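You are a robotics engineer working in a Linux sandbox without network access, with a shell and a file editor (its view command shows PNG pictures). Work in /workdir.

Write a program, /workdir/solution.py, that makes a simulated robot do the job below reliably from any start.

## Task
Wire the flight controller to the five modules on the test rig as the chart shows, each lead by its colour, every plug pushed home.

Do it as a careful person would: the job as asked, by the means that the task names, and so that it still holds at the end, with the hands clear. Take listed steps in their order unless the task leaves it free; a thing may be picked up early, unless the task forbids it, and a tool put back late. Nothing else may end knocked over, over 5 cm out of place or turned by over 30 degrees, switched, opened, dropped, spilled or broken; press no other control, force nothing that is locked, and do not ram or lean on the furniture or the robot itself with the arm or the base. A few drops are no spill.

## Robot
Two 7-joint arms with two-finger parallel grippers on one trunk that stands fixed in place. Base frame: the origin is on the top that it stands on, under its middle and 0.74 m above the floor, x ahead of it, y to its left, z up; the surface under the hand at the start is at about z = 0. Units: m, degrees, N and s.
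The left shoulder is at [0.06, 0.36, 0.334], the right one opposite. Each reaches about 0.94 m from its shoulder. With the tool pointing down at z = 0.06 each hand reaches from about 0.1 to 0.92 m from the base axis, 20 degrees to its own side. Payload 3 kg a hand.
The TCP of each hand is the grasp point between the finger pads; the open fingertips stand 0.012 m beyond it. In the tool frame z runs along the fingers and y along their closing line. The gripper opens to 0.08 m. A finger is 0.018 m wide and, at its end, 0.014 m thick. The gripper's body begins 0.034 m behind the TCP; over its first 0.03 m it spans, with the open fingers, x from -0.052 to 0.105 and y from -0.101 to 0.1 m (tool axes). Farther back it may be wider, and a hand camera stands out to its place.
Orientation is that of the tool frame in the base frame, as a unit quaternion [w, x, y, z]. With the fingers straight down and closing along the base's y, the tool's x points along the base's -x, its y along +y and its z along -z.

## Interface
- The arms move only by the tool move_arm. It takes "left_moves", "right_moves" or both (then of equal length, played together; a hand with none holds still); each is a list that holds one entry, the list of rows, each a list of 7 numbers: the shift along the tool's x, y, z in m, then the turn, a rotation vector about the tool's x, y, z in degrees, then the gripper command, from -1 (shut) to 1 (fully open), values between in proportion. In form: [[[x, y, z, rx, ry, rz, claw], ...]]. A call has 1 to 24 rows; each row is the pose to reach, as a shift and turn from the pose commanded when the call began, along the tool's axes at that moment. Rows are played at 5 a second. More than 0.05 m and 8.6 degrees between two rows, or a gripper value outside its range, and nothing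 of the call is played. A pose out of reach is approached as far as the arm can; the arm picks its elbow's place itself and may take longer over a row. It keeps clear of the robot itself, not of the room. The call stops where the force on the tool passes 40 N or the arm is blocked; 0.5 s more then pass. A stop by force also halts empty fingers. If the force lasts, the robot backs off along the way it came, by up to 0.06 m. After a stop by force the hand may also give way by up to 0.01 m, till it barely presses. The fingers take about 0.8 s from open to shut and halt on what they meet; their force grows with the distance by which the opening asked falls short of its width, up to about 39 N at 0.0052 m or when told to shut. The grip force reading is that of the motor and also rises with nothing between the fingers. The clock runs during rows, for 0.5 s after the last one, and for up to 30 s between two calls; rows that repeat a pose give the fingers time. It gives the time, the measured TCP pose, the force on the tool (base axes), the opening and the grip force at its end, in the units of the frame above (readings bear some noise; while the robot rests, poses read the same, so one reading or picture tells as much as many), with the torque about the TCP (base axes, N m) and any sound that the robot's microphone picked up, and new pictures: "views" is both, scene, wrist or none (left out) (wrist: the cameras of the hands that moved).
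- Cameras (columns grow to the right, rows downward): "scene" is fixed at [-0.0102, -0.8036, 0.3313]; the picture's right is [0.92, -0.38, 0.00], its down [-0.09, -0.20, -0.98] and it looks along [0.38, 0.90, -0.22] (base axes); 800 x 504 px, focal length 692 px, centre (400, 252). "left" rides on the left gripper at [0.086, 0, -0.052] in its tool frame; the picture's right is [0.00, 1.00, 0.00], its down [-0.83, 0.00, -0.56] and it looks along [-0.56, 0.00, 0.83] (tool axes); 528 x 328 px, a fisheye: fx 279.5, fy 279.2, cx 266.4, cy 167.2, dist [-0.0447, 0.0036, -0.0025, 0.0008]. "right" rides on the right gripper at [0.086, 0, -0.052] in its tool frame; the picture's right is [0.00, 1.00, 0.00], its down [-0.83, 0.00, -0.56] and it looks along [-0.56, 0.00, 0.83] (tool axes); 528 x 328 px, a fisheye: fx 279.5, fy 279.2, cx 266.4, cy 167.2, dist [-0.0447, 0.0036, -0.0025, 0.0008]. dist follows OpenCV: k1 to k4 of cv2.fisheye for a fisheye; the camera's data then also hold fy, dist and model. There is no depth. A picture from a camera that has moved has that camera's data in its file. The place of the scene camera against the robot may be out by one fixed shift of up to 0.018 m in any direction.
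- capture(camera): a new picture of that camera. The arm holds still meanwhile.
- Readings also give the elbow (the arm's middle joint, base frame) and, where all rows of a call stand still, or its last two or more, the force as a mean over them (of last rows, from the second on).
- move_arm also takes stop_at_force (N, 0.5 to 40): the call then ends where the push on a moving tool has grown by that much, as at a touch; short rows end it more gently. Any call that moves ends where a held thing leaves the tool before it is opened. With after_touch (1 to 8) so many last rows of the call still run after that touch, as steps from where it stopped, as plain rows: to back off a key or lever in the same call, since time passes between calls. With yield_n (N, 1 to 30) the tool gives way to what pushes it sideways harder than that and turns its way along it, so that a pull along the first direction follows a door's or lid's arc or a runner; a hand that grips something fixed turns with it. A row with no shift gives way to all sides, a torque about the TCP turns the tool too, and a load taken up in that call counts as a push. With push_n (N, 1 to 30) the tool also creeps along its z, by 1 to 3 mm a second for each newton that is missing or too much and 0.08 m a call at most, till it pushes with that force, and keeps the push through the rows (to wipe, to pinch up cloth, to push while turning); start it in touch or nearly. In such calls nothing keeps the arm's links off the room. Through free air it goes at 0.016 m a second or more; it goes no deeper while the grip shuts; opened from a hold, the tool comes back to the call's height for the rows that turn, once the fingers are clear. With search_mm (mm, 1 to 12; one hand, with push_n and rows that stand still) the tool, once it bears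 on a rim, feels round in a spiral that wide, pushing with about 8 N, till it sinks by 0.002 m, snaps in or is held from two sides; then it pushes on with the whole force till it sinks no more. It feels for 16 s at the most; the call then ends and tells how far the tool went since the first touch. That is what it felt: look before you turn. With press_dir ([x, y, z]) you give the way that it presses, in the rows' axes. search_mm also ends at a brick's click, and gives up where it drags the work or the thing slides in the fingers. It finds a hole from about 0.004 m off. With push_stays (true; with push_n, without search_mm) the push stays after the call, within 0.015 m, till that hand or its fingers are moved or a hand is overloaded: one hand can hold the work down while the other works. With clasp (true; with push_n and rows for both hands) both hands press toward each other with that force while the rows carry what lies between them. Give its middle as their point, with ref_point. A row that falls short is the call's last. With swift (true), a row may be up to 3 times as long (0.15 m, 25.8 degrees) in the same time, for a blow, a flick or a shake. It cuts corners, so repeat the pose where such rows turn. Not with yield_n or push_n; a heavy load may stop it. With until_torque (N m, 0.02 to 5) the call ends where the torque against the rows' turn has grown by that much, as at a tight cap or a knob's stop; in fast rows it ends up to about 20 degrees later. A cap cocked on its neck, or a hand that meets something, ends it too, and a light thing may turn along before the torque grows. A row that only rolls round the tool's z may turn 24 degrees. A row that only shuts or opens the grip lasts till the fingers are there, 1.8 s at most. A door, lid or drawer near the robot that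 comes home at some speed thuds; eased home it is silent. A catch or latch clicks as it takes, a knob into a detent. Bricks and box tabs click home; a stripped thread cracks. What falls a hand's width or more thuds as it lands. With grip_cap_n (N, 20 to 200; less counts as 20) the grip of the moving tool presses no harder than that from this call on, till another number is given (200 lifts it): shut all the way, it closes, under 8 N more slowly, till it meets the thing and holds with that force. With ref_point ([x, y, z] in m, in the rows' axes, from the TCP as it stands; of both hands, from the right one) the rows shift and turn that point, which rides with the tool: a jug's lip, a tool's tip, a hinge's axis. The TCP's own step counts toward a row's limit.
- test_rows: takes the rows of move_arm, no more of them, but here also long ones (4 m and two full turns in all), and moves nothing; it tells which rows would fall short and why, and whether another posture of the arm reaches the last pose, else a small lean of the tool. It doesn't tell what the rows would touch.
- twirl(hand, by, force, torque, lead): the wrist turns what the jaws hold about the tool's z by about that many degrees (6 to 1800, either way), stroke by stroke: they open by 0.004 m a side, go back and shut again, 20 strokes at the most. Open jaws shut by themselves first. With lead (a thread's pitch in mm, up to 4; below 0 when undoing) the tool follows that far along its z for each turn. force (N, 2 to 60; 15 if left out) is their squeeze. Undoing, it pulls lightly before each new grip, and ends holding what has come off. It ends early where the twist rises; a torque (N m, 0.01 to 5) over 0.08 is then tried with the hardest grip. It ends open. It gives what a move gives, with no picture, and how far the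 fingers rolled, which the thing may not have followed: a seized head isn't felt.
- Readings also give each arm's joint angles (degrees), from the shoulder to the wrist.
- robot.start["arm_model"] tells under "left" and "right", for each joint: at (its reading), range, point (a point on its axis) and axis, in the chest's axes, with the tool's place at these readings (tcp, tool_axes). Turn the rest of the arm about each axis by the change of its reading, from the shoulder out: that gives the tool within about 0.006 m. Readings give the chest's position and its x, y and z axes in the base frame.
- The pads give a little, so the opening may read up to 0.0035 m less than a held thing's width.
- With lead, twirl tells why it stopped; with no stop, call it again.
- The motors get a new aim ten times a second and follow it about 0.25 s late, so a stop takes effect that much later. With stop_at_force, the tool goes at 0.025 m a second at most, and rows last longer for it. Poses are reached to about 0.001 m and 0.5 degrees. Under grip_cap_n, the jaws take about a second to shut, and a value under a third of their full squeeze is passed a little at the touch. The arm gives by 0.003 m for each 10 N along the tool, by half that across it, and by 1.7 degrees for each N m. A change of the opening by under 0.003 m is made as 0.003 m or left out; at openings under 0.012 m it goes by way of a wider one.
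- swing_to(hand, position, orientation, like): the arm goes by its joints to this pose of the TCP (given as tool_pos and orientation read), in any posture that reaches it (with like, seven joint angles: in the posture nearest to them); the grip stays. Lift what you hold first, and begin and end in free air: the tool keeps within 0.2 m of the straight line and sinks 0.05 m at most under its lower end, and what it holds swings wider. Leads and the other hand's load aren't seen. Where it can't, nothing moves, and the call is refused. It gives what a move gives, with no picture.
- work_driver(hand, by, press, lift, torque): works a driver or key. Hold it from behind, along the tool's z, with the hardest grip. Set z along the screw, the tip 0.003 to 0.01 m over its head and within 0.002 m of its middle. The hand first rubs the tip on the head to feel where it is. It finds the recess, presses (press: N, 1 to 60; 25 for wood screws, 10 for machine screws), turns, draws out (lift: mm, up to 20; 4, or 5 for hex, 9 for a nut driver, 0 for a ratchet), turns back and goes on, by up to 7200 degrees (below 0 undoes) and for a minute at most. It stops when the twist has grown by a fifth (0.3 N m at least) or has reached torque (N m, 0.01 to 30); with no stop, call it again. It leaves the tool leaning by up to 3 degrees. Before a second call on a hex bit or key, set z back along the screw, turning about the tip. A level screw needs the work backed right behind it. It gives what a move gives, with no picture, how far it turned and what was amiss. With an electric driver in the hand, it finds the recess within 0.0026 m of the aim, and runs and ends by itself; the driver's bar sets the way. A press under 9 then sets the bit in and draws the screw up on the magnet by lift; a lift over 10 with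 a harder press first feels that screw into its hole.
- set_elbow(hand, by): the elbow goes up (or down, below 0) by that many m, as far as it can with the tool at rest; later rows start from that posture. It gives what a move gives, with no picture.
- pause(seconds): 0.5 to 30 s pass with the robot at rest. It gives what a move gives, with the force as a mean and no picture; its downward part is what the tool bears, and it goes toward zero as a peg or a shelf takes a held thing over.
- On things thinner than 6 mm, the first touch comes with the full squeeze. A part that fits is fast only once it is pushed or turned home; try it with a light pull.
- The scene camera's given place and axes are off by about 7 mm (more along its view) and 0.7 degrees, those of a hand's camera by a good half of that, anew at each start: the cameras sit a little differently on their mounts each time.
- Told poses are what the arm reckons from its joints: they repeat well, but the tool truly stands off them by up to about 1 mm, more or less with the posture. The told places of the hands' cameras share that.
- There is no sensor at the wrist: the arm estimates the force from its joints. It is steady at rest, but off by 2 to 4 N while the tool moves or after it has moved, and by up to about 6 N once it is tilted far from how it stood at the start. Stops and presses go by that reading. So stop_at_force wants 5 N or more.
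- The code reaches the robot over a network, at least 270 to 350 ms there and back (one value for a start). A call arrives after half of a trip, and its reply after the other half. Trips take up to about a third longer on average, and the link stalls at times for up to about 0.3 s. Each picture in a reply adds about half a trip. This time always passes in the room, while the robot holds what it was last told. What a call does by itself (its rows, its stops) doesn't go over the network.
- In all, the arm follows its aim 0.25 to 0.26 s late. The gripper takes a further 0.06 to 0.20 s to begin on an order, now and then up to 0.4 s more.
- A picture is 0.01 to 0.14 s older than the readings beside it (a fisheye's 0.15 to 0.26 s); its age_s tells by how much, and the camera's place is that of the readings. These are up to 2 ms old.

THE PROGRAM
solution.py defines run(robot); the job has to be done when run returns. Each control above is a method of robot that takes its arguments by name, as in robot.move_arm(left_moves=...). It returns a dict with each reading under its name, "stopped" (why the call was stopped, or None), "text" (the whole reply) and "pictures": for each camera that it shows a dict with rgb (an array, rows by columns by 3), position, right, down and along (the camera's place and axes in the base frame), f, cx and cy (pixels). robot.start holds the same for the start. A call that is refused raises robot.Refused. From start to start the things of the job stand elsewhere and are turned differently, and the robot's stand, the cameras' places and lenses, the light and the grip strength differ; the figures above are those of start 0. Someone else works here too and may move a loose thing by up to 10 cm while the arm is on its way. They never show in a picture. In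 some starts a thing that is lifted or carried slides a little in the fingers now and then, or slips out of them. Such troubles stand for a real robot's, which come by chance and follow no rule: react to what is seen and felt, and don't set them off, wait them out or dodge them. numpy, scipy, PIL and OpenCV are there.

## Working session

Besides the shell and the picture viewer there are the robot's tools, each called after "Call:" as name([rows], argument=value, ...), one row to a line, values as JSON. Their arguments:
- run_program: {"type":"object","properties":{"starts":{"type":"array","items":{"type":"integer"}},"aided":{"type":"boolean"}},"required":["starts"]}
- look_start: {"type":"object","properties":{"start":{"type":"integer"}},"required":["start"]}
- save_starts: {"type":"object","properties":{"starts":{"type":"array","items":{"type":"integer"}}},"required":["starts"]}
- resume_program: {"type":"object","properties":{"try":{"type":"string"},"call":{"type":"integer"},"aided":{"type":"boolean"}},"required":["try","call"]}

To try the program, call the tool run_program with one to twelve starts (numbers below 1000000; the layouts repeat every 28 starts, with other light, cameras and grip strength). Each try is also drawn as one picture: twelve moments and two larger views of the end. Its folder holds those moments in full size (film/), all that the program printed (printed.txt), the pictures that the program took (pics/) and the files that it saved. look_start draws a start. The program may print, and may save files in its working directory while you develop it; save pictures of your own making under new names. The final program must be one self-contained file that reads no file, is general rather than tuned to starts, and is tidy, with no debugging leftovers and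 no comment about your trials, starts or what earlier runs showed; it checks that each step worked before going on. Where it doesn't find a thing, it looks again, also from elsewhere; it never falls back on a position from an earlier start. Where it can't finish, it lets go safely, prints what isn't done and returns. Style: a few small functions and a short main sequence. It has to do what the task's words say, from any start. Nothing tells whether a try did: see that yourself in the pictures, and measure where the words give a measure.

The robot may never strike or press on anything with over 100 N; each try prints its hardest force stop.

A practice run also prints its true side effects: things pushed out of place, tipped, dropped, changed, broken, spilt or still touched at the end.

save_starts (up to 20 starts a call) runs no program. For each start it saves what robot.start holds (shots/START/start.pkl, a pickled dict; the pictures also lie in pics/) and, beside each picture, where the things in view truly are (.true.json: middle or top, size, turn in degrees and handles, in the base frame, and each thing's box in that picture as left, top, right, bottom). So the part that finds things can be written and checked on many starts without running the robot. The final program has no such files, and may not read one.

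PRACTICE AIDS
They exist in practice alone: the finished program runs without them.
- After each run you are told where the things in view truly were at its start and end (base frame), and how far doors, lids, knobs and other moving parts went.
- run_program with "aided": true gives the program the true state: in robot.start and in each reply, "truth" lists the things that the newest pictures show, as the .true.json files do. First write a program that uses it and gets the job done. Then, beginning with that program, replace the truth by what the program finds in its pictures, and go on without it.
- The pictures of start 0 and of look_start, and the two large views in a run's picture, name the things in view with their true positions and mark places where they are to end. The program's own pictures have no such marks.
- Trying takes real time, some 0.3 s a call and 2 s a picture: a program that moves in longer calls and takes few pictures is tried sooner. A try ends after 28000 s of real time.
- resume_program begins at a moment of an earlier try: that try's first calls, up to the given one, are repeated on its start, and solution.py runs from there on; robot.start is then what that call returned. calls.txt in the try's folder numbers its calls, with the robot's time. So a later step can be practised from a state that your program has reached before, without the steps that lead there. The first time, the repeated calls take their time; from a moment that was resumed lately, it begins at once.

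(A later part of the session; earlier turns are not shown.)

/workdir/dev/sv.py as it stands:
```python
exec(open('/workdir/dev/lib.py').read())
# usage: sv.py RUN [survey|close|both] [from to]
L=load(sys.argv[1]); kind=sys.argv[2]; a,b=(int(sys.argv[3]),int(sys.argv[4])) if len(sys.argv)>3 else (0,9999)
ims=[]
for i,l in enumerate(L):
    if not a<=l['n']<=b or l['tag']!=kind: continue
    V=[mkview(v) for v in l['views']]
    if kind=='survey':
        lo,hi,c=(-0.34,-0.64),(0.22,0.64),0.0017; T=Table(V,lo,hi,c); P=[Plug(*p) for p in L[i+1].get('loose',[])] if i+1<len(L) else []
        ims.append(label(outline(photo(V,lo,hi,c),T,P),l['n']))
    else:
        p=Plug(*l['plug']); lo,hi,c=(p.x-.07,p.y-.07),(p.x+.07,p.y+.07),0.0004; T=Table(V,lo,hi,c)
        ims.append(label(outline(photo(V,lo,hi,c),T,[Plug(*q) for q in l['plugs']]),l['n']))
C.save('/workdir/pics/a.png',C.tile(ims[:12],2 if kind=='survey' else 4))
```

Call:
run_program(starts=[56,58,59,63,64,73])

```text
start 56: the program ran to its end; ended at 2770 s after 1031 calls; force stops 0; side effects: none; picture: runs/017_start56/film.png
truly, at the start (base frame, m): yellow lead middle [0.162, -0.032, 0.003]; yellow plug middle [0.277, 0.013, 0.007], turned -94.0 degrees; yellow plug middle [0.27, -0.091, 0.007], turned -94.0 degrees; blue lead middle [0.137, 0.163, 0.004]; blue plug middle [0.224, 0.254, 0.007], turned -68.0 degrees; blue plug middle [0.259, 0.156, 0.007], turned -68.0 degrees; red lead middle [0.237, 0.146, 0.003]; red plug middle [0.346, 0.205, 0.007], turned -87.0 degrees; red plug middle [0.352, 0.101, 0.007], turned -86.0 degrees; green lead middle [0.236, -0.216, 0.003]; green plug middle [0.359, -0.2, 0.007], turned -107.0 degrees; green plug middle [0.328, -0.299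, 0.007], turned -107.0 degrees; white lead middle [0.254, -0.047, 0.009]; white plug middle [0.348, 0.028, 0.007], turned -76.0 degrees; white plug middle [0.372, -0.073, 0.007], turned -76.0 degrees; wiring chart middle [0.619, 0.0, 0.133], turned -90.0 degrees
truly, at the end (base frame, m): yellow lead middle [0.306, -0.017, 0.013]; yellow plug middle [0.402, 0.105, 0.036], turned -90.0 degrees; yellow plug middle [0.402, -0.135, 0.036], turned -90.0 degrees; blue lead middle [0.292, 0.083, 0.019]; blue plug middle [0.401, 0.065, 0.037], turned 91.0 degrees; blue plug middle [0.38, 0.057, 0.007], turned 68.0 degrees; red lead middle [0.326, -0.131, 0.015]; red plug middle [0.401, 0.025, 0.035], turned -90.0 degrees; red plug middle [0.402, -0.285, 0.036], turned -91.0 degrees; green lead middle [0.34, 0.076, 0.023]; green plug middle [0.402, 0.185, 0.035], turned 89.0 degrees; green plug middle [0.402, -0.015, 0.036], turned 90.0 degrees; white lead middle [0.373, -0.102, 0.023]; white plug middle [0.402, -0.21, 0.036], turned -90.0 degrees; white plug middle [0.402, -0.055, 0.036], turned -89.0 degrees
[250] Trying again: the fingers did not close on the green plug's sides.
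[269] Trying again: the fingers did not close on the green plug's sides.
[302] Trying again: the green lead offers no hold.
[320] Trying again: the fingers did not close on the green plug's sides.
[339] Trying again: the fingers did not close on the green plug's sides.
[372] Trying again: the green lead offers no hold.
[473] Trying again: the lead held the hand back.
[492] Trying again: the fingers did not close on the blue plug's sides.
[536] Trying again: the fingers did not close on the blue plug's sides.
[555] Trying again: the fingers did not close on the blue plug's sides.
[810] Trying again: the fingers did not close on the blue plug's sides.
[929] Trying again: the lead held the hand back.
[949] Trying again: the lead held the hand back.
[968] Trying again: the fingers did not close on the cord.
[987] Trying again: the fingers did not close on the cord.
[1003] Trying again: something was in the way of the fingers.
[1022] Trying again: the fingers did not close on the cord.
[1028] Not plugged in: GPS module.
clock 2769.7 calls 1030

start 58: the program ran to its end; ended at 3061 s after 1086 calls; force stops 2, the hardest at 55 N; side effects: none; picture: runs/017_start58/film.png
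truly, at the start (base frame, m): yellow lead middle [0.207, -0.174, 0.004]; yellow plug middle [0.33, -0.188, 0.007], turned -121.0 degrees; yellow plug middle [0.276, -0.276, 0.007], turned -123.0 degrees; blue lead middle [0.239, 0.099, 0.004]; blue plug middle [0.352, 0.149, 0.007], turned -91.0 degrees; blue plug middle [0.351, 0.045, 0.007], turned -91.0 degrees; red lead middle [0.266, 0.057, 0.003]; red plug middle [0.383, 0.1, 0.007], turned -93.0 degrees; red plug middle [0.374, -0.004, 0.007], turned -95.0 degrees; green lead middle [0.245, -0.303, 0.003]; green plug middle [0.363, -0.265, 0.007], turned -97.0 degrees; green plug middle [0.351, -0.368, 0.007], turned -97.0 degrees; white lead middle [0.275, -0.117, 0.003]; white plug middle [0.374, -0.043, 0.007], turned -78.0 degrees; white plug middle [0.395, -0.145, 0.007], turned -78.0 degrees; wiring chart middle [0.669, -0.1, 0.133], turned -90.0 degrees
truly, at the end (base frame, m): yellow lead middle [0.357, -0.116, 0.014]; yellow plug middle [0.452, 0.005, 0.036], turned -90.0 degrees; yellow plug middle [0.452, -0.235, 0.036], turned -90.0 degrees; blue lead middle [0.378, 0.088, 0.029]; blue plug middle [0.452, -0.035, 0.036], turned -90.0 degrees; blue plug middle [0.289, 0.213, 0.011], turned -26.0 degrees; red lead middle [0.35, -0.302, 0.016]; red plug middle [0.354, -0.144, 0.01], turned 151.0 degrees; red plug middle [0.452, -0.385, 0.035], turned -90.0 degrees; green lead middle [0.357, -0.002, 0.03]; green plug middle [0.452, -0.115, 0.036], turned -90.0 degrees; green plug middle [0.452, 0.085, 0.036], turned 91.0 degrees; white lead middle [0.348, -0.232, 0.012]; white plug middle [0.452, -0.155, 0.035], turned -90.0 degrees; white plug middle [0.452, -0.31, 0.036], turned -90.0 degrees
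[445] Trying again: the fingers did not close on the red plug's sides.
[454] Trying again: the red plug is no longer where it was.
[573] Trying again: the blue plug did not go into GPS module.
[592] Trying again: the fingers did not close on the blue plug's sides.
[660] Trying again: the fingers did not close on the red plug's sides.
[748] Trying again: the fingers did not close on the blue plug's sides.
[767] Trying again: the fingers did not close on the blue plug's sides.
[811] Trying again: the fingers did not close on the blue plug's sides.
[830] Trying again: the fingers did not close on the blue plug's sides.
[874] Trying again: the fingers did not close on the blue plug's sides.
[893] Trying again: the fingers did not close on the blue plug's sides.
[937] Trying again: the fingers did not close on the blue plug's sides.
[956] Trying again: the fingers did not close on the blue plug's sides.
[1039] Trying again: something was in the way of the fingers.
[1058] Trying again: the fingers did not close on the red plug's sides.
[1078] Trying again: the lead held the hand back.
[1084] Not plugged in: GPS module, BAT.
clock 3060.6 calls 1086

start 59: the program ran to its end; ended at 2645 s after 958 calls; force stops 0; side effects: none; picture: runs/017_start59/film.png
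truly, at the start (base frame, m): yellow lead middle [0.197, -0.167, 0.003]; yellow plug middle [0.298, -0.138, 0.007], turned -100.0 degrees; yellow plug middle [0.312, -0.166, 0.007], turned -64.0 degrees; blue lead middle [0.296, 0.385, 0.003]; blue plug middle [0.419, 0.369, 0.007], turned -122.0 degrees; blue plug middle [0.363, 0.281, 0.007], turned -122.0 degrees; red lead middle [0.17, 0.03, 0.004]; red plug middle [0.284, 0.08, 0.007], turned -92.0 degrees; red plug middle [0.281, -0.025, 0.007], turned -89.0 degrees; green lead middle [0.269, -0.427, 0.003]; green plug middle [0.352, -0.335, 0.007], turned -67.0 degrees; green plug middle [0.392, -0.431, 0.007], turned -67.0 degrees; white lead middle [0.256, -0.04, 0.003]; white plug middle [0.37, 0.002, 0.007], turned -95.0 degrees; white plug middle [0.364, -0.102, 0.007], turned -93.0 degrees; wiring chart middle [0.619, -0.05, 0.133], turned -90.0 degrees
truly, at the end (base frame, m): yellow lead middle [0.306, -0.062, 0.015]; yellow plug middle [0.402, 0.055, 0.036], turned -89.0 degrees; yellow plug middle [0.402, -0.185, 0.036], turned -91.0 degrees; blue lead middle [0.269, 0.163, 0.013]; blue plug middle [0.29, 0.212, 0.01], turned -89.0 degrees; blue plug middle [0.401, 0.219, 0.036], turned -86.0 degrees; red lead middle [0.324, -0.18, 0.021]; red plug middle [0.402, -0.025, 0.035], turned -90.0 degrees; red plug middle [0.402, -0.335, 0.036], turned -91.0 degrees; green lead middle [0.327, 0.052, 0.029]; green plug middle [0.402, -0.065, 0.036], turned -90.0 degrees; green plug middle [0.402, 0.135, 0.036], turned 89.0 degrees; white lead middle [0.296, -0.181, 0.014]; white plug middle [0.402, -0.105, 0.036], turned -90.0 degrees; white plug middle [0.402, -0.26, 0.036], turned -90.0 degrees
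[136] Trying again: something was in the way of the fingers.
[153] Trying again: something was in the way of the fingers.
[489] Trying again: the fingers did not close on the blue plug's sides.
[508] Trying again: the fingers did not close on the blue plug's sides.
[525] Trying again: something was in the way of the fingers.
[544] Trying again: the fingers did not close on the blue plug's sides.
[563] Trying again: the fingers did not close on the blue plug's sides.
[607] Trying again: the fingers did not close on the blue plug's sides.
[626] Trying again: the fingers did not close on the blue plug's sides.
[645] Trying again: the fingers did not close on the cord.
[664] Trying again: the fingers did not close on the blue plug's sides.
[683] Trying again: the fingers did not close on the blue plug's sides.
[702] Trying again: the fingers did not close on the cord.
[806] Trying again: the fingers did not close on the blue plug's sides.
[825] Trying again: the fingers did not close on the blue plug's sides.
[869] Trying again: the fingers did not close on the blue plug's sides.
[888] Trying again: the fingers did not close on the blue plug's sides.
[931] Trying again: the fingers did not close on the blue plug's sides.
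[950] Trying again: the fingers did not close on the blue plug's sides.
[956] Not plugged in: GPS.
clock 2644.8 calls 958

start 63: the program ran to its end; ended at 2967 s after 1126 calls; force stops 0; side effects: none; picture: runs/017_start63/film.png
truly, at the start (base frame, m): yellow lead middle [0.258, -0.294, 0.004]; yellow plug middle [0.373, -0.246, 0.007], turned -91.0 degrees; yellow plug middle [0.368, -0.349, 0.007], turned -93.0 degrees; blue lead middle [0.185, 0.163, 0.003]; blue plug middle [0.302, 0.203, 0.007], turned -96.0 degrees; blue plug middle [0.291, 0.1, 0.007], turned -96.0 degrees; red lead middle [0.261, -0.072, 0.003]; red plug middle [0.32, 0.035, 0.007], turned -54.0 degrees; red plug middle [0.389, -0.053, 0.007], turned -59.0 degrees; green lead middle [0.317, -0.526, 0.003]; green plug middle [0.397, -0.431, 0.007], turned -65.0 degrees; green plug middle [0.441, -0.525, 0.007], turned -65.0 degrees; white lead middle [0.248, -0.191, 0.005]; white plug middle [0.336, -0.108, 0.007], turned -75.0 degrees; white plug middle [0.374, -0.205, 0.007], turned -71.0 degrees; wiring chart middle [0.669, -0.139, 0.133], turned -91.0 degrees
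truly, at the end (base frame, m): yellow lead middle [0.37, -0.149, 0.022]; yellow plug middle [0.452, -0.285, 0.036], turned -90.0 degrees; yellow plug middle [0.452, -0.045, 0.036], turned 91.0 degrees; blue lead middle [0.354, 0.032, 0.023]; blue plug middle [0.452, 0.12, 0.036], turned -89.0 degrees; blue plug middle [0.452, -0.085, 0.036], turned 90.0 degrees; red lead middle [0.362, -0.312, 0.006]; red plug middle [0.26, -0.223, 0.011], turned -165.0 degrees; red plug middle [0.308, -0.448, 0.007], turned -42.0 degrees; green lead middle [0.354, -0.11, 0.014]; green plug middle [0.3, -0.248, 0.009], turned -112.0 degrees; green plug middle [0.451, 0.034, 0.036], turned -86.0 degrees; white lead middle [0.401, -0.286, 0.035]; white plug middle [0.452, -0.36, 0.036], turned 90.0 degrees; white plug middle [0.452, -0.205, 0.036], turned -90.0 degrees
[109] Trying again: the lead slipped out of the fingers.
[229] Trying again: the fingers did not close on the green plug's sides.
[248] Trying again: the fingers did not close on the green plug's sides.
[292] Trying again: the fingers did not close on the green plug's sides.
[311] Trying again: the fingers did not close on the green plug's sides.
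[389] Trying again: the lead slipped out of the fingers.
[519] Trying again: the yellow plug did not go into CAMERA.
[605] Trying again: the fingers did not close on the yellow plug's sides.
[624] Trying again: the fingers did not close on the yellow plug's sides.
[710] Trying again: the fingers did not close on the green plug's sides.
[729] Trying again: the fingers did not close on the green plug's sides.
[773] Trying again: the fingers did not close on the green plug's sides.
[792] Trying again: the fingers did not close on the green plug's sides.
[991] Trying again: the fingers did not close on the red plug's sides.
[1010] Trying again: the fingers did not close on the red plug's sides.
[1068] Trying again: the lead held the hand back.
[1085] Trying again: something was in the way of the fingers.
[1118] Trying again: the red lead offers no hold.
[1124] Not plugged in: BAT, RX, POWER.
clock 2967.1 calls 1126

start 64: the program ran to its end; ended at 2628 s after 973 calls; force stops 1, the hardest at 52 N; side effects: none; picture: runs/017_start64/film.png
truly, at the start (base frame, m): yellow lead middle [0.199, -0.008, 0.003]; yellow plug middle [0.311, 0.045, 0.007], turned -89.0 degrees; yellow plug middle [0.311, -0.06, 0.007], turned -90.0 degrees; blue lead middle [0.27, 0.456, 0.003]; blue plug middle [0.393, 0.442, 0.007], turned -121.0 degrees; blue plug middle [0.338, 0.353, 0.007], turned -121.0 degrees; red lead middle [0.28, 0.202, 0.003]; red plug middle [0.395, 0.248, 0.007], turned -93.0 degrees; red plug middle [0.39, 0.144, 0.007], turned -93.0 degrees; green lead middle [0.193, -0.212, 0.003]; green plug middle [0.316, -0.221, 0.007], turned -119.0 degrees; green plug middle [0.266, -0.312, 0.007], turned -119.0 degrees; white lead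 middle [0.296, 0.089, 0.003]; white plug middle [0.419, 0.101, 0.007], turned -110.0 degrees; white plug middle [0.384, 0.003, 0.007], turned -109.0 degrees; wiring chart middle [0.669, 0.05, 0.133], turned -90.0 degrees
truly, at the end (base frame, m): yellow lead middle [0.395, 0.046, 0.03]; yellow plug middle [0.452, -0.084, 0.036], turned 87.0 degrees; yellow plug middle [0.452, 0.155, 0.036], turned -90.0 degrees; blue lead middle [0.522, 0.216, 0.056]; blue plug middle [0.45, 0.117, 0.035], turned -96.0 degrees; blue plug middle [0.696, 0.272, 0.015], turned 87.0 degrees; red lead middle [0.376, -0.08, 0.014]; red plug middle [0.452, 0.074, 0.036], turned -88.0 degrees; red plug middle [0.452, -0.235, 0.036], turned -91.0 degrees; green lead middle [0.35, 0.133, 0.014]; green plug middle [0.452, 0.235, 0.036], turned -90.0 degrees; green plug middle [0.452, 0.035, 0.036], turned -91.0 degrees; white lead middle [0.346, -0.085, 0.013]; white plug middle [0.45, -0.005, 0.037], turned -89.0 degrees; white plug middle [0.452, -0.16, 0.036], turned -91.0 degrees
[158] Trying again: the white plug is no longer where it was.
[547] Trying again: the fingers did not close on the blue plug's sides.
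[566] Trying again: the fingers did not close on the blue plug's sides.
[607] Trying again: something was in the way of the fingers.
[627] Trying again: the lead held the hand back.
[647] Trying again: the lead held the hand back.
[667] Trying again: the lead held the hand back.
[687] Trying again: the lead held the hand back.
[707] Trying again: the lead held the hand back.
[727] Trying again: the lead held the hand back.
[747] Trying again: the lead held the hand back.
[763] Trying again: something was in the way of the fingers.
[783] Trying again: the lead held the hand back.
[802] Trying again: the fingers did not close on the cord.
[826] Trying again: the fingers did not close on the cord.
[848] Trying again: the fingers did not close on the blue plug's sides.
[870] Trying again: the fingers did not close on the blue plug's sides.
[893] Trying again: the fingers did not close on the cord.
[915] Trying again: the fingers did not close on the blue plug's sides.
[937] Trying again: the fingers did not close on the blue plug's sides.
[965] Trying again: the fingers did not close on the cord.
[971] Not plugged in: GPS module.
clock 2627.5 calls 973

start 73: the program ran to its end; ended at 1828 s after 621 calls; force stops 0; side effects: none; picture: runs/017_start73/film.png
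truly, at the start (base frame, m): yellow lead middle [0.199, -0.202, 0.005]; yellow plug middle [0.294, -0.129, 0.007], turned -75.0 degrees; yellow plug middle [0.325, -0.239, 0.007], turned -91.0 degrees; blue lead middle [0.164, 0.106, 0.004]; blue plug middle [0.256, 0.187, 0.007], turned -73.0 degrees; blue plug middle [0.287, 0.088, 0.008], turned -74.0 degrees; red lead middle [0.253, 0.102, 0.009]; red plug middle [0.362, 0.136, 0.007], turned -113.0 degrees; red plug middle [0.322, 0.04, 0.007], turned -113.0 degrees; green lead middle [0.242, -0.204, 0.004]; green plug middle [0.364, -0.185, 0.007], turned -103.0 degrees; green plug middle [0.335, -0.286, 0.007], turned -103.0 degrees; white lead middle [0.299, -0.028, 0.003]; white plug middle [0.413, 0.023, 0.007], turned -92.0 degrees; white plug middle [0.409, -0.08, 0.007], turned -92.0 degrees; wiring chart middle [0.669, -0.05, 0.133], turned -90.0 degrees
truly, at the end (base frame, m): yellow lead middle [0.356, -0.066, 0.015]; yellow plug middle [0.452, 0.055, 0.036], turned -89.0 degrees; yellow plug middle [0.452, -0.185, 0.036], turned -91.0 degrees; blue lead middle [0.418, 0.102, 0.025]; blue plug middle [0.452, 0.015, 0.036], turned -90.0 degrees; blue plug middle [0.451, 0.22, 0.036], turned -89.0 degrees; red lead middle [0.384, -0.185, 0.025]; red plug middle [0.452, -0.025, 0.036], turned -89.0 degrees; red plug middle [0.452, -0.335, 0.036], turned -91.0 degrees; green lead middle [0.349, 0.032, 0.015]; green plug middle [0.452, 0.135, 0.036], turned -89.0 degrees; green plug middle [0.452, -0.065, 0.036], turned -90.0 degrees; white lead middle [0.346, -0.188, 0.013]; white plug middle [0.452, -0.105, 0.036], turned -89.0 degrees; white plug middle [0.452, -0.26, 0.036], turned -90.0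 degrees
[432] Trying again: something was in the way of the fingers.
[545] Trying again: the fingers did not close on the blue plug's sides.
[564] Trying again: the fingers did not close on the blue plug's sides.
[581] Trying again: something was in the way of the fingers.
[619] All five leads are plugged in.
clock 1828.0 calls 621
```

```bash
cd /workdir; python3 dev/tl.py 017_start56 | cut -c1-230; python3 dev/sv.py 017_start56 survey 0 620
```

```text
35 .......... L0 $0.4 !reach(meet the other arm) [38>-142,253,150 short165 F1,0,1] b(-156,156,23) R/4/0 >130,-440 ^-210,-410 tests-3
70 .......... L0 $0.6 r(-62,101,3) L/4/0 >130,440 ^-210,410
100 .......... L0 $1 w(-66,26,10) L/4/0 >130,510 ^-210,480
130 .......... L0 $1.9 g(-89,-299,-16) L/4/0 >90,470 ^-210,440
160 .......... L0 $0.1 y(-146,-91,-3) L/12/0 7 ^-125,105 nohole nohole nohole SNAP7/-18.8
203 .......#.. L1 $0.5 y(-120,54,44) R/12/0 2 SNAP6/-16.8
237 ..#....#.. L2 $0.4 g(58,476,13) L/0/0 5 ^-125,225 g20.5 => the fingers did not close on the g
256 ..#....#.. L2 $2 g(58,476,14) L/12/0 5 ^-125,225 g20.8 => the fingers did not close on the g
275 ..#....#.. L2 REFUSED !reach(meet the other arm) [291>-184,257,330 short35 F0,0,0] !reach(meet the other arm) [292>-141,410,150 short263 F0,0,1] => the green lead offers no hold. tests-20
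307 ..#....#.. L2 $3.8 g(58,477,14) L/0/-12 5 ^-125,225 g19.5 => the fingers did not close on the g
326 ..#....#.. L2 $5.4 g(54,479,14) L/0/-14 5 ^-125,225 g14.0 => the fingers did not close on the g
345 ..#....#.. L2 !reach(e arm is stretched) [362>90,484,150 short201 F0,0,0] => the green lead offers no hold. tests-20
377 ..#....#.. L2 $1.4 w(132,509,-23) L/22/0 8 ^-185,65 SNAP6/-11.7
416 ..#....##. L3 $1.9 w(-174,21,166) R/12/0 6 SNAP6/-14.4
450 ..#...###. L4 $0.9 b(135,-438,22) R/25/0 0 ^-110,-15 !reach(meet the other arm) [467>-55,271,160 short27 F0,0,2] => the lead held the hand back.
479 ..#...###. L4 $1.9 b(-54,264,49) R/25/-25 0 ^-110,-15 g13.3 => the fingers did not close on the b
498 ..#...###. L4 p2.5 !reach(meet the other arm) [518>-149,246,330 short93 F0,0,0]
523 ..#...###. L4 $1.3 b(-121,276,44) R/25/0 0 ^-110,-15 g13.2 => the fingers did not close on the b
542 ..#...###. L4 $2.3 b(-128,32,-89) L/0/0 3 ^-155,291 crowd[0 0.29] g13.3 => the fingers did not close on the b
561 ..#...###. L4 p5.0
586 ..#...###. L4 $1.2 r(137,441,30) L/12/0 9 ^-110,-35 held(0.3,3.6,-7.8) nohole SNAP8/-18
629 ..#...#### L5 $2.1 r(-116,-73,81) R/0/0 4 crowd[0.26 0] held(-0.3,6.3,-6.4) nohole !f feel-6.41 held(-0.15,-3.45,2.2) SNAP6/-18.7
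668 ..#.#.#### L6 $0.8 g(29,491,54) L/-10/0 >130,440 ^-210,410
698 ..#.#.#### L6 $1 g(134,439,-27) L/12/0 5 ^-110,305 nohole nohole nohole SNAP6/-13.9
739 ..#.###### L7 $5.6 g(-104,259,132) R/-10/0 >-155,145
763 ..#.###### L7 $1.1 g(-246,206,95) R/12/0 1 SNAP6/-16.5
797 .##.###### L8 $2.5 b(-136,240,82) R/25/0 0 ^-200,5 g13.2 => the fingers did not close on the b
816 .##.###### L8 $4 b(-120,32,-107) L/12/0 3 ^-110,311 crowd[0.18 0.29] SNAP6/-15.4
855 .######### L9 $none p2.4 !reach(meet the other arm) [875>-163,250,330 short105 F0,0,0]
880 .######### L9 $none p2.1 !reach(meet the other arm) [907>-174,254,330 short116 F0,0,0] tests-7
912 .######### L9 p2.3 !reach(s at the shoulder)) [925>-173,119,75 short20 F-1,1,0] !reach(s at the shoulder)) [926>-157,107,22 short53 F-2,0,0] => the lead held the hand back. heard: thud
935 .######### L9 $1.4 b(-41,62,-30) R/25/25 0 crowd[0.05 0] !f [945>-49,63,75 short36 F-1,0,1] => the lead held the hand back.
955 .######### L9 $none p0.0 => the fingers did not close on the c
974 .######### L9 p0.0 => the fingers did not close on the c
993 .######### L9 $2.5 b(-34,57,-21) R/25/21 0 crowd[0.05 0] !f [1000>-42,56,29 short18 F0,1,3] => something was in the way of the fi
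1009 .######### L9 $none p0.0 => the fingers did not close on the c
1028 .######### L9 => Not plugged in: GPS module.
```

View /workdir/pics/a.png

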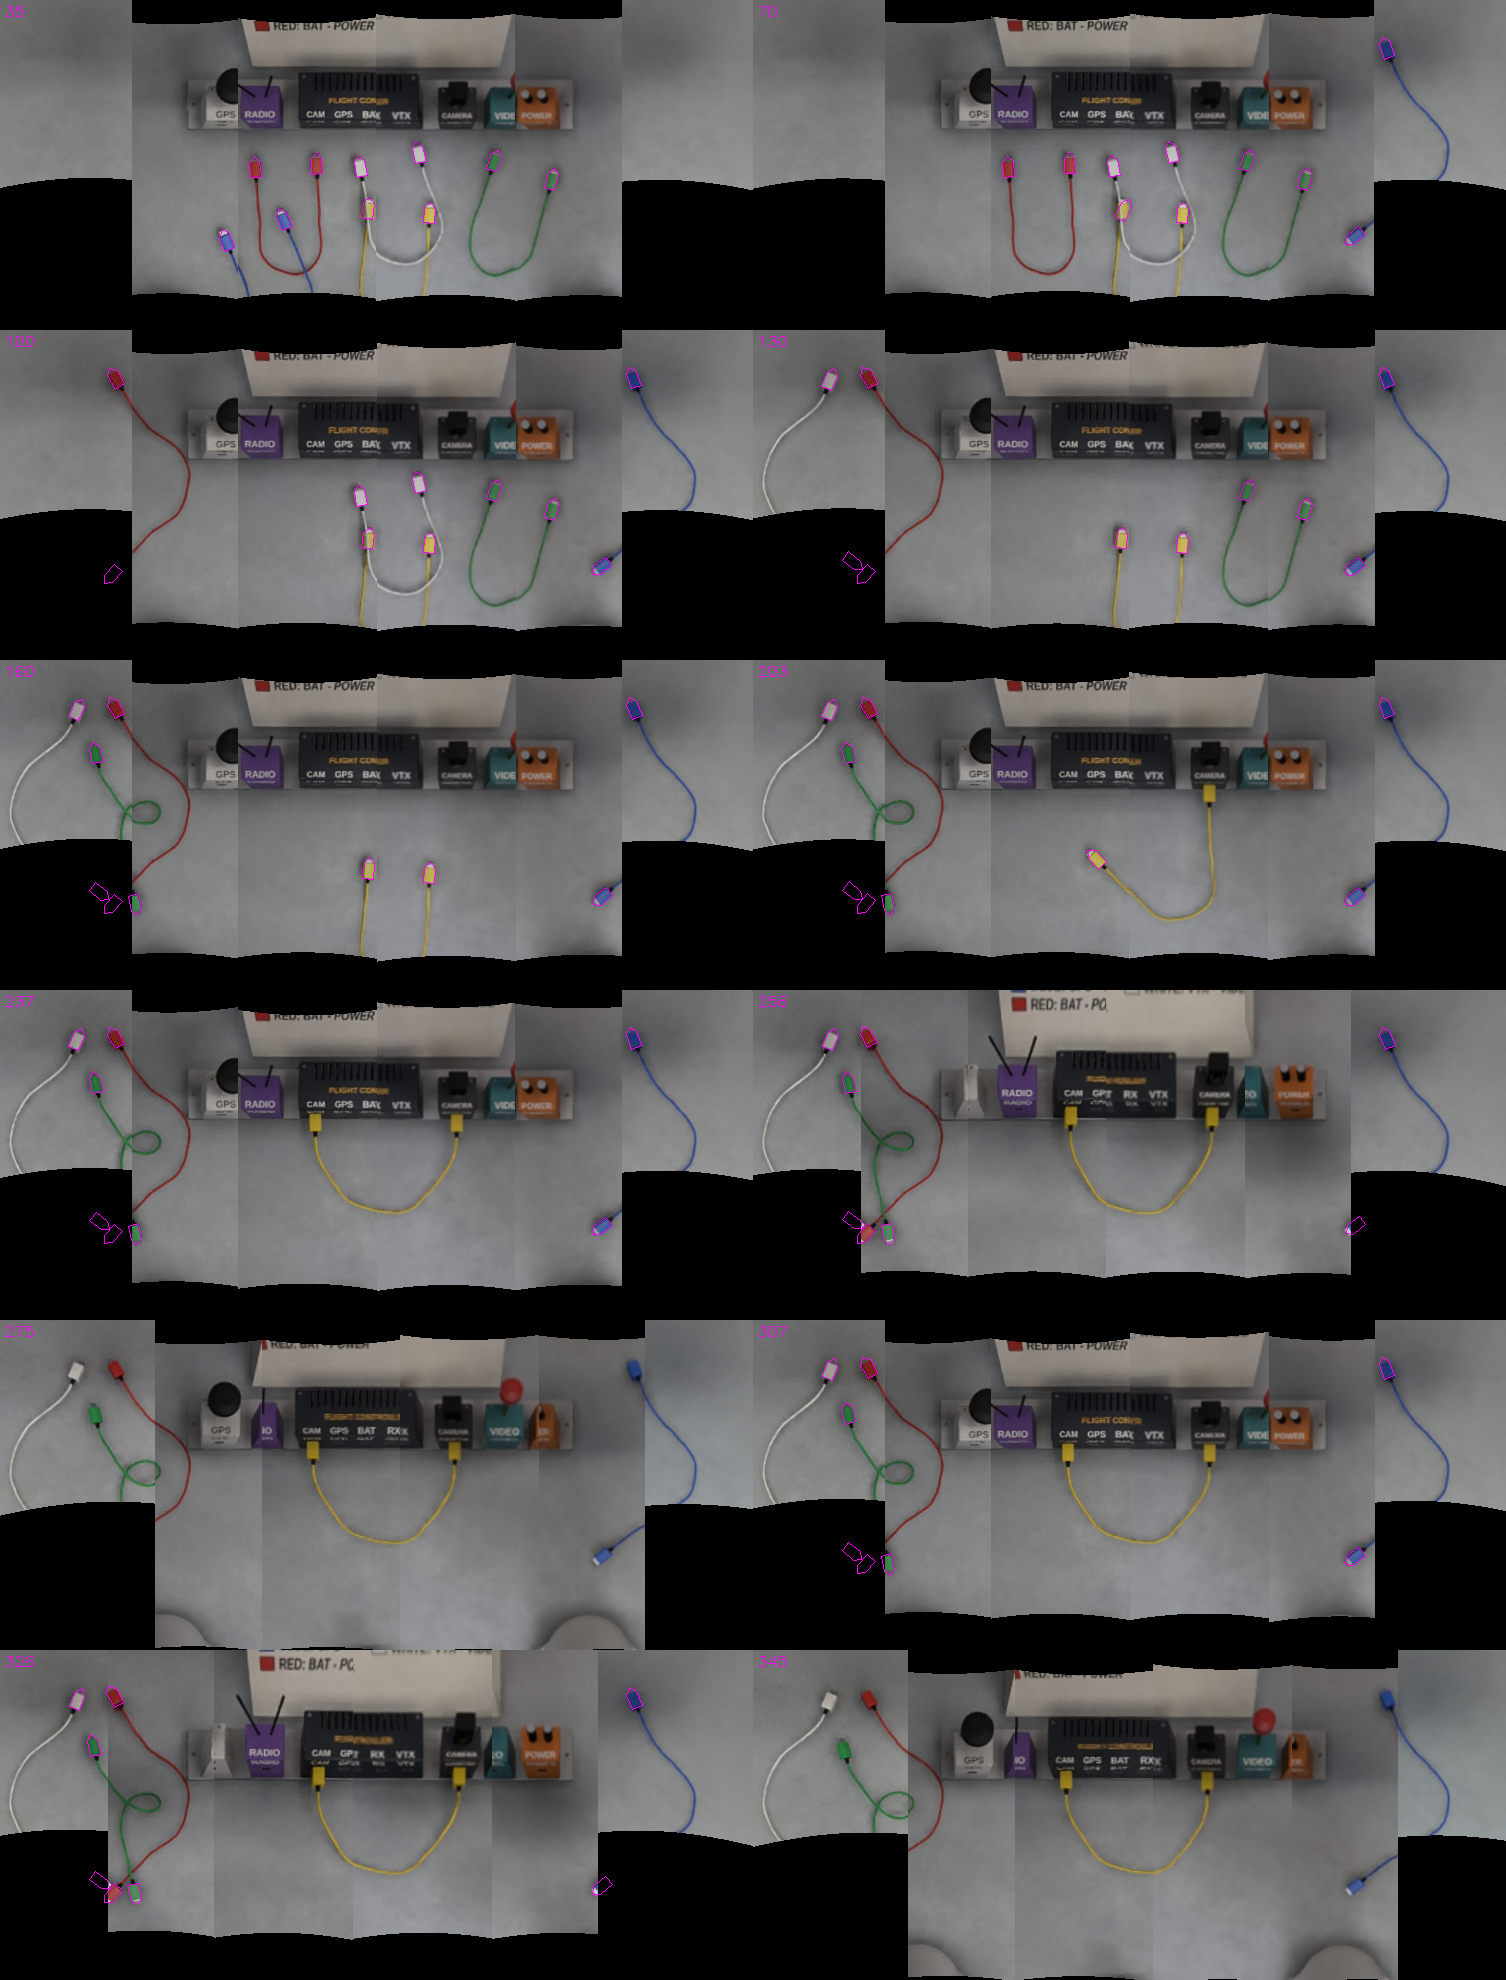

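```bash
cd /workdir && for s in 58 59 64; do echo == $s; python3 dev/tl.py 017_start$s 0 720| cut -c1-200; done
```

```text
== 58
35 .......... L0 $0 b(-115,145,-0) R/4/0 >130,-440 ^-210,-410
65 .......... L0 $0.5 r(-82,200,-0) R/4/0 >130,-510 ^-210,-480
95 .......... L0 $1.3 y(-190,-177,-34) L/4/0 >130,440 ^-210,410 crowd[0.24 0] !f [115>126,440,14 short4 F0,1,1]
125 .......... L0 $0.7 w(-69,-44,14) L/4/0 >130,510 ^-210,480
155 .......... L0 $2 g(-103,-165,-7) L/12/0 5 ^-170,205 SNAP6/-15.3
195 .....#.... L1 $1.2 g(-137,178,105) R/12/0 1 nohole nohole nohole SNAP5/-8.5
230 .#...#.... L2 $0.4 y(132,440,24) L/12/0 7 ^-185,105 held(-0.6,3.6,-9.4) !f feel3.95 SNAP6/-14
274 .#...#.#.. L3 $0.9 y(-163,58,59) R/0/0 2 nohole nohole nohole SNAP7/-19.6
310 .##..#.#.. L4 $1.1 w(135,512,30) L/22/0 8 ^-185,65 held(-0.45,3.3,-7.4) SNAP7/-13.3
351 .##..#.##. L5 $2.1 w(-163,16,68) R/0/0 6 crowd[0 0.16] nohole nohole nohole SNAP5/-14.8
385 .##..####. L6 $4 r(138,-513,-26) R/0/0 9 ^-110,-35 held(-0,3.75,-9.2) nohole nohole nohole !f feel4.33 nohole nohole nohole SNAP5/-14.1
432 .##..##### L7 $2.6 r(-115,-57,82) R/0/0 4 crowd[0.26 0.1] g0.0 => the fingers did not close on the r !!55N [446>-54,-29,330 short145 F0,-2,-2]
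451 .##..####. L6 $4.4 => the red plug is no longer where it
460 .##..#.##. L6 $0.5 b(136,-438,26) R/25/0 0 ^-200,65 held(0.3,3.3,-1.4) !f feel3.14 nohole nohole !f feel-0.0737 nohole nohole !f feel-0.103 nohole nohole !f feel-0.0868 nohole nohole !f feel0.273 
579 .##..####. L6 $1.6 b(-291,149,113) R/4/0 >130,-440 ^-210,-410 g21.1 => the fingers did not close on the b
598 .##..####. L6 p5.0
622 .##..####. L6 p2.3
647 .##..####. L6 $0.6 r(-137,169,-9) R/4/0 >130,-440 ^-210,-410 crowd[0 0.19] !!40N g13.2 => the fingers did not close on the r
666 .##..####. L6 $0.6 r(-220,280,49) R/4/0 >130,-440 ^-210,-410
696 .##..####. L6 $1.3 b(-237,28,-93) L/12/0 3 ^-170,291
== 59
35 .......... L0 $2.6 b(-52,330,-33) R/4/12 >130,-440 ^-210,-410
65 .......... L0 $0.3 r(-135,24,0) L/4/0 >130,440 ^-210,410
95 .......... L0 $1 w(-52,-50,-1) L/4/0 >130,510 ^-210,480
125 .......... L0 $1.2 y(-118,-86,-10) L/4/0 >90,560 ^-210,530 crowd[0 0.12] !f [133>-119,-87,17 short8 F0,0,1] => something was in the way of the fi
142 .......... L0 $2.3 y(-103,-115,24) L/4/0 >90,560 ^-210,530 crowd[0.47 0] !f [150>-105,-118,17 short8 F-1,0,0] => something was in the way of the fi
159 .......... L0 p5.0
183 .......... L0 $0.8 y(-115,-23,4) R/-10/0 >130,-510 ^-210,-480
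213 .......... L0 $3.5 !reach(e arm is stretched) g(-61,-283,23) L/12/-23 5 ^-125,225 SNAP7/-16.9 tests-2
255 .....#.... L1 $2.1 g(-100,175,91) R/25/-25 1 SNAP6/-13.1
288 .#...#.... L2 $0.6 y(124,-508,-42) R/12/0 2 ^-125,-135 held(1.2,6.45,-13.2) SNAP6/-9.2
328 .##..#.... L3 $0.5 y(-121,-81,-44) L/12/0 7 SNAP7/-14.9
363 .##..#.#.. L4 $1.5 w(134,511,27) L/22/0 8 ^-185,65 held(-0.45,4.05,-8.4) SNAP7/-11.6
403 .##..#.##. L5 $1.8 w(-164,17,65) R/0/0 6 crowd[0 0.17] SNAP6/-12.2
436 .##..####. L6 $0.9 b(134,-433,8) R/25/0 0 ^-110,5 held(1.2,5.25,-8.6) SNAP7/-12.4
476 ###..####. L7 $8.4 b(-104,44,-104) R/25/180 >-155,185 crowd[0 0.2] g13.0 => the fingers did not close on the b
495 ###..####. L7 $10.5 b(-105,45,-108) R/25/180 >-140,185 crowd[0 0.21] g13.0 => the fingers did not close on the b
514 ###..####. L7 !f [522>-75,138,12 short3 F-1,0,3] => something was in the way of the fi
531 ###..####. L7 $3 b(-112,46,-113) L/0/0 3 crowd[0 0.29] g13.0 => the fingers did not close on the b
550 ###..####. L7 $5 b(-110,47,-113) L/0/12 3 crowd[0 0.3] g13.2 => the fingers did not close on the b
569 ###..####. L7 p1.9 heard: thud
594 ###..####. L7 $0.4 b(-145,177,-24) R/12/0 3 crowd[0 0.14] g13.9 => the fingers did not close on the b
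613 ###..####. L7 $2.5 b(-138,168,-27) R/0/0 3 crowd[0.05 0.12] g13.9 => the fingers did not close on the b
632 ###..####. L7 p0.0 => the fingers did not close on the c
651 ###..####. L7 $3.8 b(-143,168,-28) R/12/12 3 crowd[0.11 0.11] g13.9 => the fingers did not close on the b
670 ###..####. L7 $5.5 b(-139,165,-18) R/22/0 3 crowd[0.03 0.17] g13.9 => the fingers did not close on the b
689 ###..####. L7 p0.0 => the fingers did not close on the c
708 ###..####. L7 $1.9 r(135,440,25) L/12/0 9 ^-110,5 tests-2
== 64
35 .......... L0 $0.9 b(-71,392,-30) L/-20/0 >130,440 ^-210,410
65 .......... L0 $1.5 g(-201,-361,-30) L/4/0 >130,510 ^-210,480
95 .......... L0 $0.2 y(-156,-110,-0) R/-10/0 >130,-440 ^-210,-410 !f [115>129,-440,14 short0 F-1,0,-1]
125 .......... L0 $1 w(-81,-46,-17) R/4/0 >130,-510 ^-210,-480 heard: thud
155 .......... L0 $1.7 => the white plug is no longer where 
164 .......... L0 $3.8 w(15,-448,-115) R/-20/25 >130,-510 ^-210,-480
194 .......... L0 $0.2 r(-69,199,-2) R/12/0 4 ^-125,-265 SNAP5/-11.8
232 ....#..... L1 $0.7 r(-117,-227,-60) L/12/0 9 SNAP6/-12.3
265 ....#....# L2 $0.4 g(137,512,30) L/12/0 5 ^-125,225 held(-0.45,5.7,-13.4) !f feel1.77 SNAP4/-8.6
307 ....##...# L3 $0.5 g(-113,173,46) R/12/0 1 SNAP7/-19.3
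342 .#..##...# L4 $0.5 w(138,-512,-27) R/12/0 6 ^-155,-290 held(0.15,5.1,-13.6) !f feel4.21 SNAP5/-14.3
385 .#..###..# L5 $0.5 w(-132,-236,-47) L/22/0 8 held(-0.6,3.9,-9.4) SNAP6/-10.2
418 .#..###.## L6 $1 y(135,-437,20) R/12/0 2 ^-230,-75 held(-0.3,2.7,-7.4) SNAP8/-14.1
460 .##.###.## L7 $1.5 y(-187,-56,-132) L/12/0 7 SNAP5/-13.7
493 .##.###### L8 $0.9 b(135,438,-20) L/12/0 3 ^-110,311 held(-1.05,3,-8.2) !f feel3.46 SNAP4/-10.6
534 .######### L9 $2.5 b(-105,268,113) R/25/-25 0 g14.1 => the fingers did not close on the b
553 .######### L9 $4.5 b(-109,271,109) R/25/-25 0 g14.1 => the fingers did not close on the b
572 .######### L9 p3.0 !reach(meet the other arm) [592>-209,200,330 short105 F0,1,-1]
597 .######### L9 $none !f [604>-59,-66,24 short14 F-1,1,5] => something was in the way of the fi
613 .######### L9 $none p3.8 !f [623>-107,-45,16 short34 F5,1,2] => the lead held the hand back.
633 .######### L9 p3.7 !f [643>-106,-46,16 short37 F6,1,0] => the lead held the hand back.
653 .######### L9 $none p3.5 !f [663>-104,-49,16 short35 F6,2,1] => the lead held the hand back.
673 .######### L9 $none p3.2 !f [683>-105,-55,16 short35 F3,1,0] => the lead held the hand back.
693 .######### L9 p3.4 !f [703>-110,-61,16 short36 F6,2,1] => the lead held the hand back.
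713 .######### L9 $none
```

```bash
cd /workdir && for s in 63 73; do echo == $s; python3 dev/tl.py 017_start$s 0 1010| cut -c1-200; done
```

```text
== 63
 !reach(meet the other arm) [6>-130,-200,100 short20 F0,-1,0]
35 .......... L0 $0.1 b(-162,354,-5) R/4/0 >130,-440 ^-210,-410
65 .......... L0 $1 y(-94,-95,0) R/-20/0 >130,-520 ^-210,-490
95 .......... L0 $3.4 g(-27,-375,23) R/14/0 >90,-560 ^-210,-530 crowd[0 0.32] !stopped in row 2 (right hand): the held thing left the tool [105>-30,-376,75 short20 F0,1,-1] => the lead slipped out of 
115 .......... L0 $1.6 r(-143,186,36) R/4/0 >90,-560 ^-210,-530
145 .......... L0 $7.2 w(-122,-315,71) R/-20/-25 >130,-560 ^-210,-530 crowd[0.16 0.29]
175 .......... L0 $2.3 g(-27,-367,28) R/12/0 1 ^-170,-35 held(-0.6,-2.4,1.2) SNAP6/-18
215 .#........ L1 $1.5 g(-105,-111,-61) L/12/0 5 crowd[0.33 0.3] e-0.035 g0.0 => the fingers did not close on the g
235 .#........ L1 $0.8 g(-120,-162,-72) L/12/0 5 g13.3 => the fingers did not close on the g
254 .#........ L1 p2.1 !reach(meet the other arm) [274>-232,-82,330 short99 F0,-2,-1]
279 .#........ L1 $1 g(-254,-72,-93) L/12/0 5 g13.3 => the fingers did not close on the g !reach(meet the other arm) [293>-252,-67,330 short155 F0,0,0]
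298 .#........ L1 $2.7 g(-251,-71,-91) L/0/0 5 g13.6 => the fingers did not close on the g !reach(meet the other arm) [312>-249,-69,330 short163 F-1,-1,-1]
317 .#........ L1 p5.6
342 .#........ L1 $4.8 !reach(meet the other arm) [345>-156,-195,150 short184 F0,0,0] !reach(meet the other arm) [357>-156,-195,150 short187 F0,0,-2] p4.6 => the lead slipped out of the finger heard: 
395 .#........ L1 $5 !reach(e arm is stretched) [398>-113,-219,150 short16 F0,-2,0] y(-163,-219,-117) L/12/0 7 ^-140,105 g17.8 held(-0.45,8.85,-13.6) nohole nohole nohole nohole nohole nohole !f feel-
525 .#........ L1 p2.4
550 .#........ L1 $0.5 y(-171,57,8) L/12/0 7 ^-155,125 nohole nohole nohole SNAP28/-14.4
592 .#.....#.. L2 $3.2 y(-157,24,100) R/0/0 2 g13.3 => the fingers did not close on the y
611 .#.....#.. L2 $5.1 y(-159,27,102) R/0/-12 2 g13.3 => the fingers did not close on the y
630 .#.....#.. L2 p4.2
655 .#.....#.. L2 $1.3 y(-199,128,92) R/0/0 2 held(-0.75,5.25,-12.8) nohole nohole nohole !f feel0.321 nohole nohole nohole SNAP6/-19
697 .##....#.. L3 $0.7 g(-177,-131,-65) L/12/0 5 g13.3 => the fingers did not close on the g
716 .##....#.. L3 $2.4 g(-171,-130,-65) L/0/0 5 g14.0 => the fingers did not close on the g
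735 .##....#.. L3 p5.6 !reach(meet the other arm) [755>-199,-84,330 short75 F-2,-1,-2]
760 .##....#.. L3 $0.7 g(-198,-102,-66) L/12/0 5 g13.3 => the fingers did not close on the g !reach(meet the other arm) [774>-199,-94,330 short35 F0,0,-2]
779 .##....#.. L3 $2.4 g(-194,-102,-64) L/0/0 5 g13.6 => the fingers did not close on the g !reach(meet the other arm) [793>-196,-92,330 short24 F-1,-2,-1]
798 .##....#.. L3 p4.9
823 .##....#.. L3 $5.5 w(134,-561,16) R/0/0 6 ^-140,-290 nohole nohole nohole SNAP5/-17.6
864 .##...##.. L4 $5.9 !reach(e arm is stretched) [867>-64,-251,150 short77 F0,-3,-1] w(-115,-251,-97) L/25/0 8 nohole nohole nohole SNAP6/-13.2
900 .##...###. L5 $0.5 b(140,-449,-19) R/25/0 0 ^-200,65 held(-0.75,2.85,-8) !f feel4.43 SNAP5/-14
942 ###...###. L6 $1.3 b(-196,110,-115) L/12/0 3 held(-1.2,2.55,-1.8) nohole nohole nohole SNAP6/-15
978 ####..###. L7 $4.3 r(64,-571,-14) R/0/0 4 ^-110,-405 g19.9 => the fingers did not close on the r
997 ####..###. L7 $6.2 r(65,-576,-20) R/12/0 4 ^-110,-405 g20.6 => the fingers did not close on the r
== 73
35 .......... L0 $0.2 b(-179,138,16) R/4/0 >130,-440 ^-210,-410
65 .......... L0 $0.8 r(-102,187,-22) R/4/0 >130,-510 ^-210,-480 heard: thud
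95 .......... L0 $0.4 w(-56,-30,-1) L/4/0 >130,440 ^-210,410
125 .......... L0 $0.5 y(-141,-189,-3) L/4/0 >130,500 ^-210,470
155 .......... L0 $1.3 g(-126,-232,-46) L/12/0 5 ^-170,205 SNAP8/-22.8
196 .....#.... L1 $0.7 g(-149,173,66) R/12/0 1 SNAP8/-26.5
231 .#...#.... L2 $0.7 y(135,502,28) L/12/0 7 ^-110,105 held(-0.3,3.15,-10.4) !f feel4.56 SNAP6/-16.5
275 .#...#.#.. L3 $0.5 y(-101,56,46) R/12/0 2 SNAP5/-11.9
308 .##..#.#.. L4 $1 w(134,439,21) L/22/0 8 ^-215,45 held(-0.45,3.15,-7.4) SNAP7/-12.6
349 .##..#.##. L5 $1.3 w(-184,3,68) R/0/0 6 crowd[0 0.11] SNAP6/-19.3
383 .##..####. L6 $3.8 r(79,-514,-71) R/12/0 4 ^-155,-265 held(-0.15,3.6,-8.6) SNAP5/-10
422 .##.#####. L7 $2.1 r(-135,-208,-39) L/25/0 9 crowd[0 0.27] !f [429>-121,-203,29 short18 F0,0,-1] => something was in the way of the fi
438 .##.#####. L7 $4.4 r(-128,-214,-93) L/22/0 9 crowd[0.11 0.02] held(-0.3,5.1,11) !f feel3.98 held(-0,1.8,-21.2) !f feel-2.55 SNAP12/-26.6
492 .##.###### L8 $0.8 b(135,-439,26) R/25/0 0 ^-215,25 held(-0.6,3.75,-7) SNAP6/-11.5
532 ###.###### L9 $1.7 b(-193,61,-124) L/12/0 3 crowd[0.2 0] g13.2 => the fingers did not close on the b
551 ###.###### L9 $3.2 b(-194,61,-127) L/0/0 3 crowd[0.11 0] g13.2 => the fingers did not close on the b
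570 ###.###### L9 !f [578>-177,84,12 short2 F0,-1,3] => something was in the way of the fi
587 ###.###### L9 $2 b(-217,78,-172) L/12/0 3 SNAP5/-13.3
619 ########## L10 => All five leads are plugged in.
```

```bash
cd /workdir && sed -n '/^43[0-9] /p;/^44[0-9] /p' runs/017_start58/notes.txt | cut -c1-260; sed -n 436,450p runs/017_start58/calls.txt | cut -c1-200; python3 dev/sv.py 017_start58 survey 380 600; cp pics/a.png pics/b.png; python3 dev/sv.py 017_start58 close 230 600
```

```text
432 survey outs:(None 27.5 29 None None 27.5 26.5 28 26 28) latched:7 J:14 -3 -1 131 6 81 10 | -17 -4 6 132 -5 81 -8 t:1351
432 options best:((2.6 r(-115,-57,82 s0.85) right/0/0 4)) loose:(r(-115,-57,82 s0.85) b(-178,-393,129 s1.32) b(136,-438,26 s1.25))
435 close plugs:(r(-109,-62,118 s0.84)) plug:r(-115,-57,82 s0.85)
436 step step:r(-115,-57,82 s0.85) right/0/0 4
436 pick grasp:right/0/0 gap:0.005 entry:0 crowd:[0.26 0.1]
441 gripped width:0 plug:r(-109,-62,118 s0.84) grasp:right/0/0 J:32 18 0 160 0 1 -84
445 PRINT Trying again: the fingers did not close on the red plug's sides.
446    ! move_arm stopped in row 8 (right hand): the force on the tool passed its limit at 55 N (the readings are from after the stop); the commanded pose is now the measured one []
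446    ! move missed right:([-0.054 -0.0291 0.33] [-0.0557 -0.0182 -0.133 6.77 6.39 73.6] [0.0008 -2.3 -2.3])
447    ! swing_to  ['heard: pop']
436 1361.8 s test_rows
437 1365.6 s move_arm
438 1367.2 s move_arm
439 1369.6 s move_arm
440 1371.2 s move_arm
441 1373.2 s move_arm
442 1375.0 s move_arm
443 1377.0 s move_arm
444 1380.4 s move_arm
445 1381.5 s move_arm
446 1383.7 s move_arm
447 1386.0 s swing_to
448 1388.1 s swing_to
449 1390.7 s move_arm
450 1394.5 s move_arm
```

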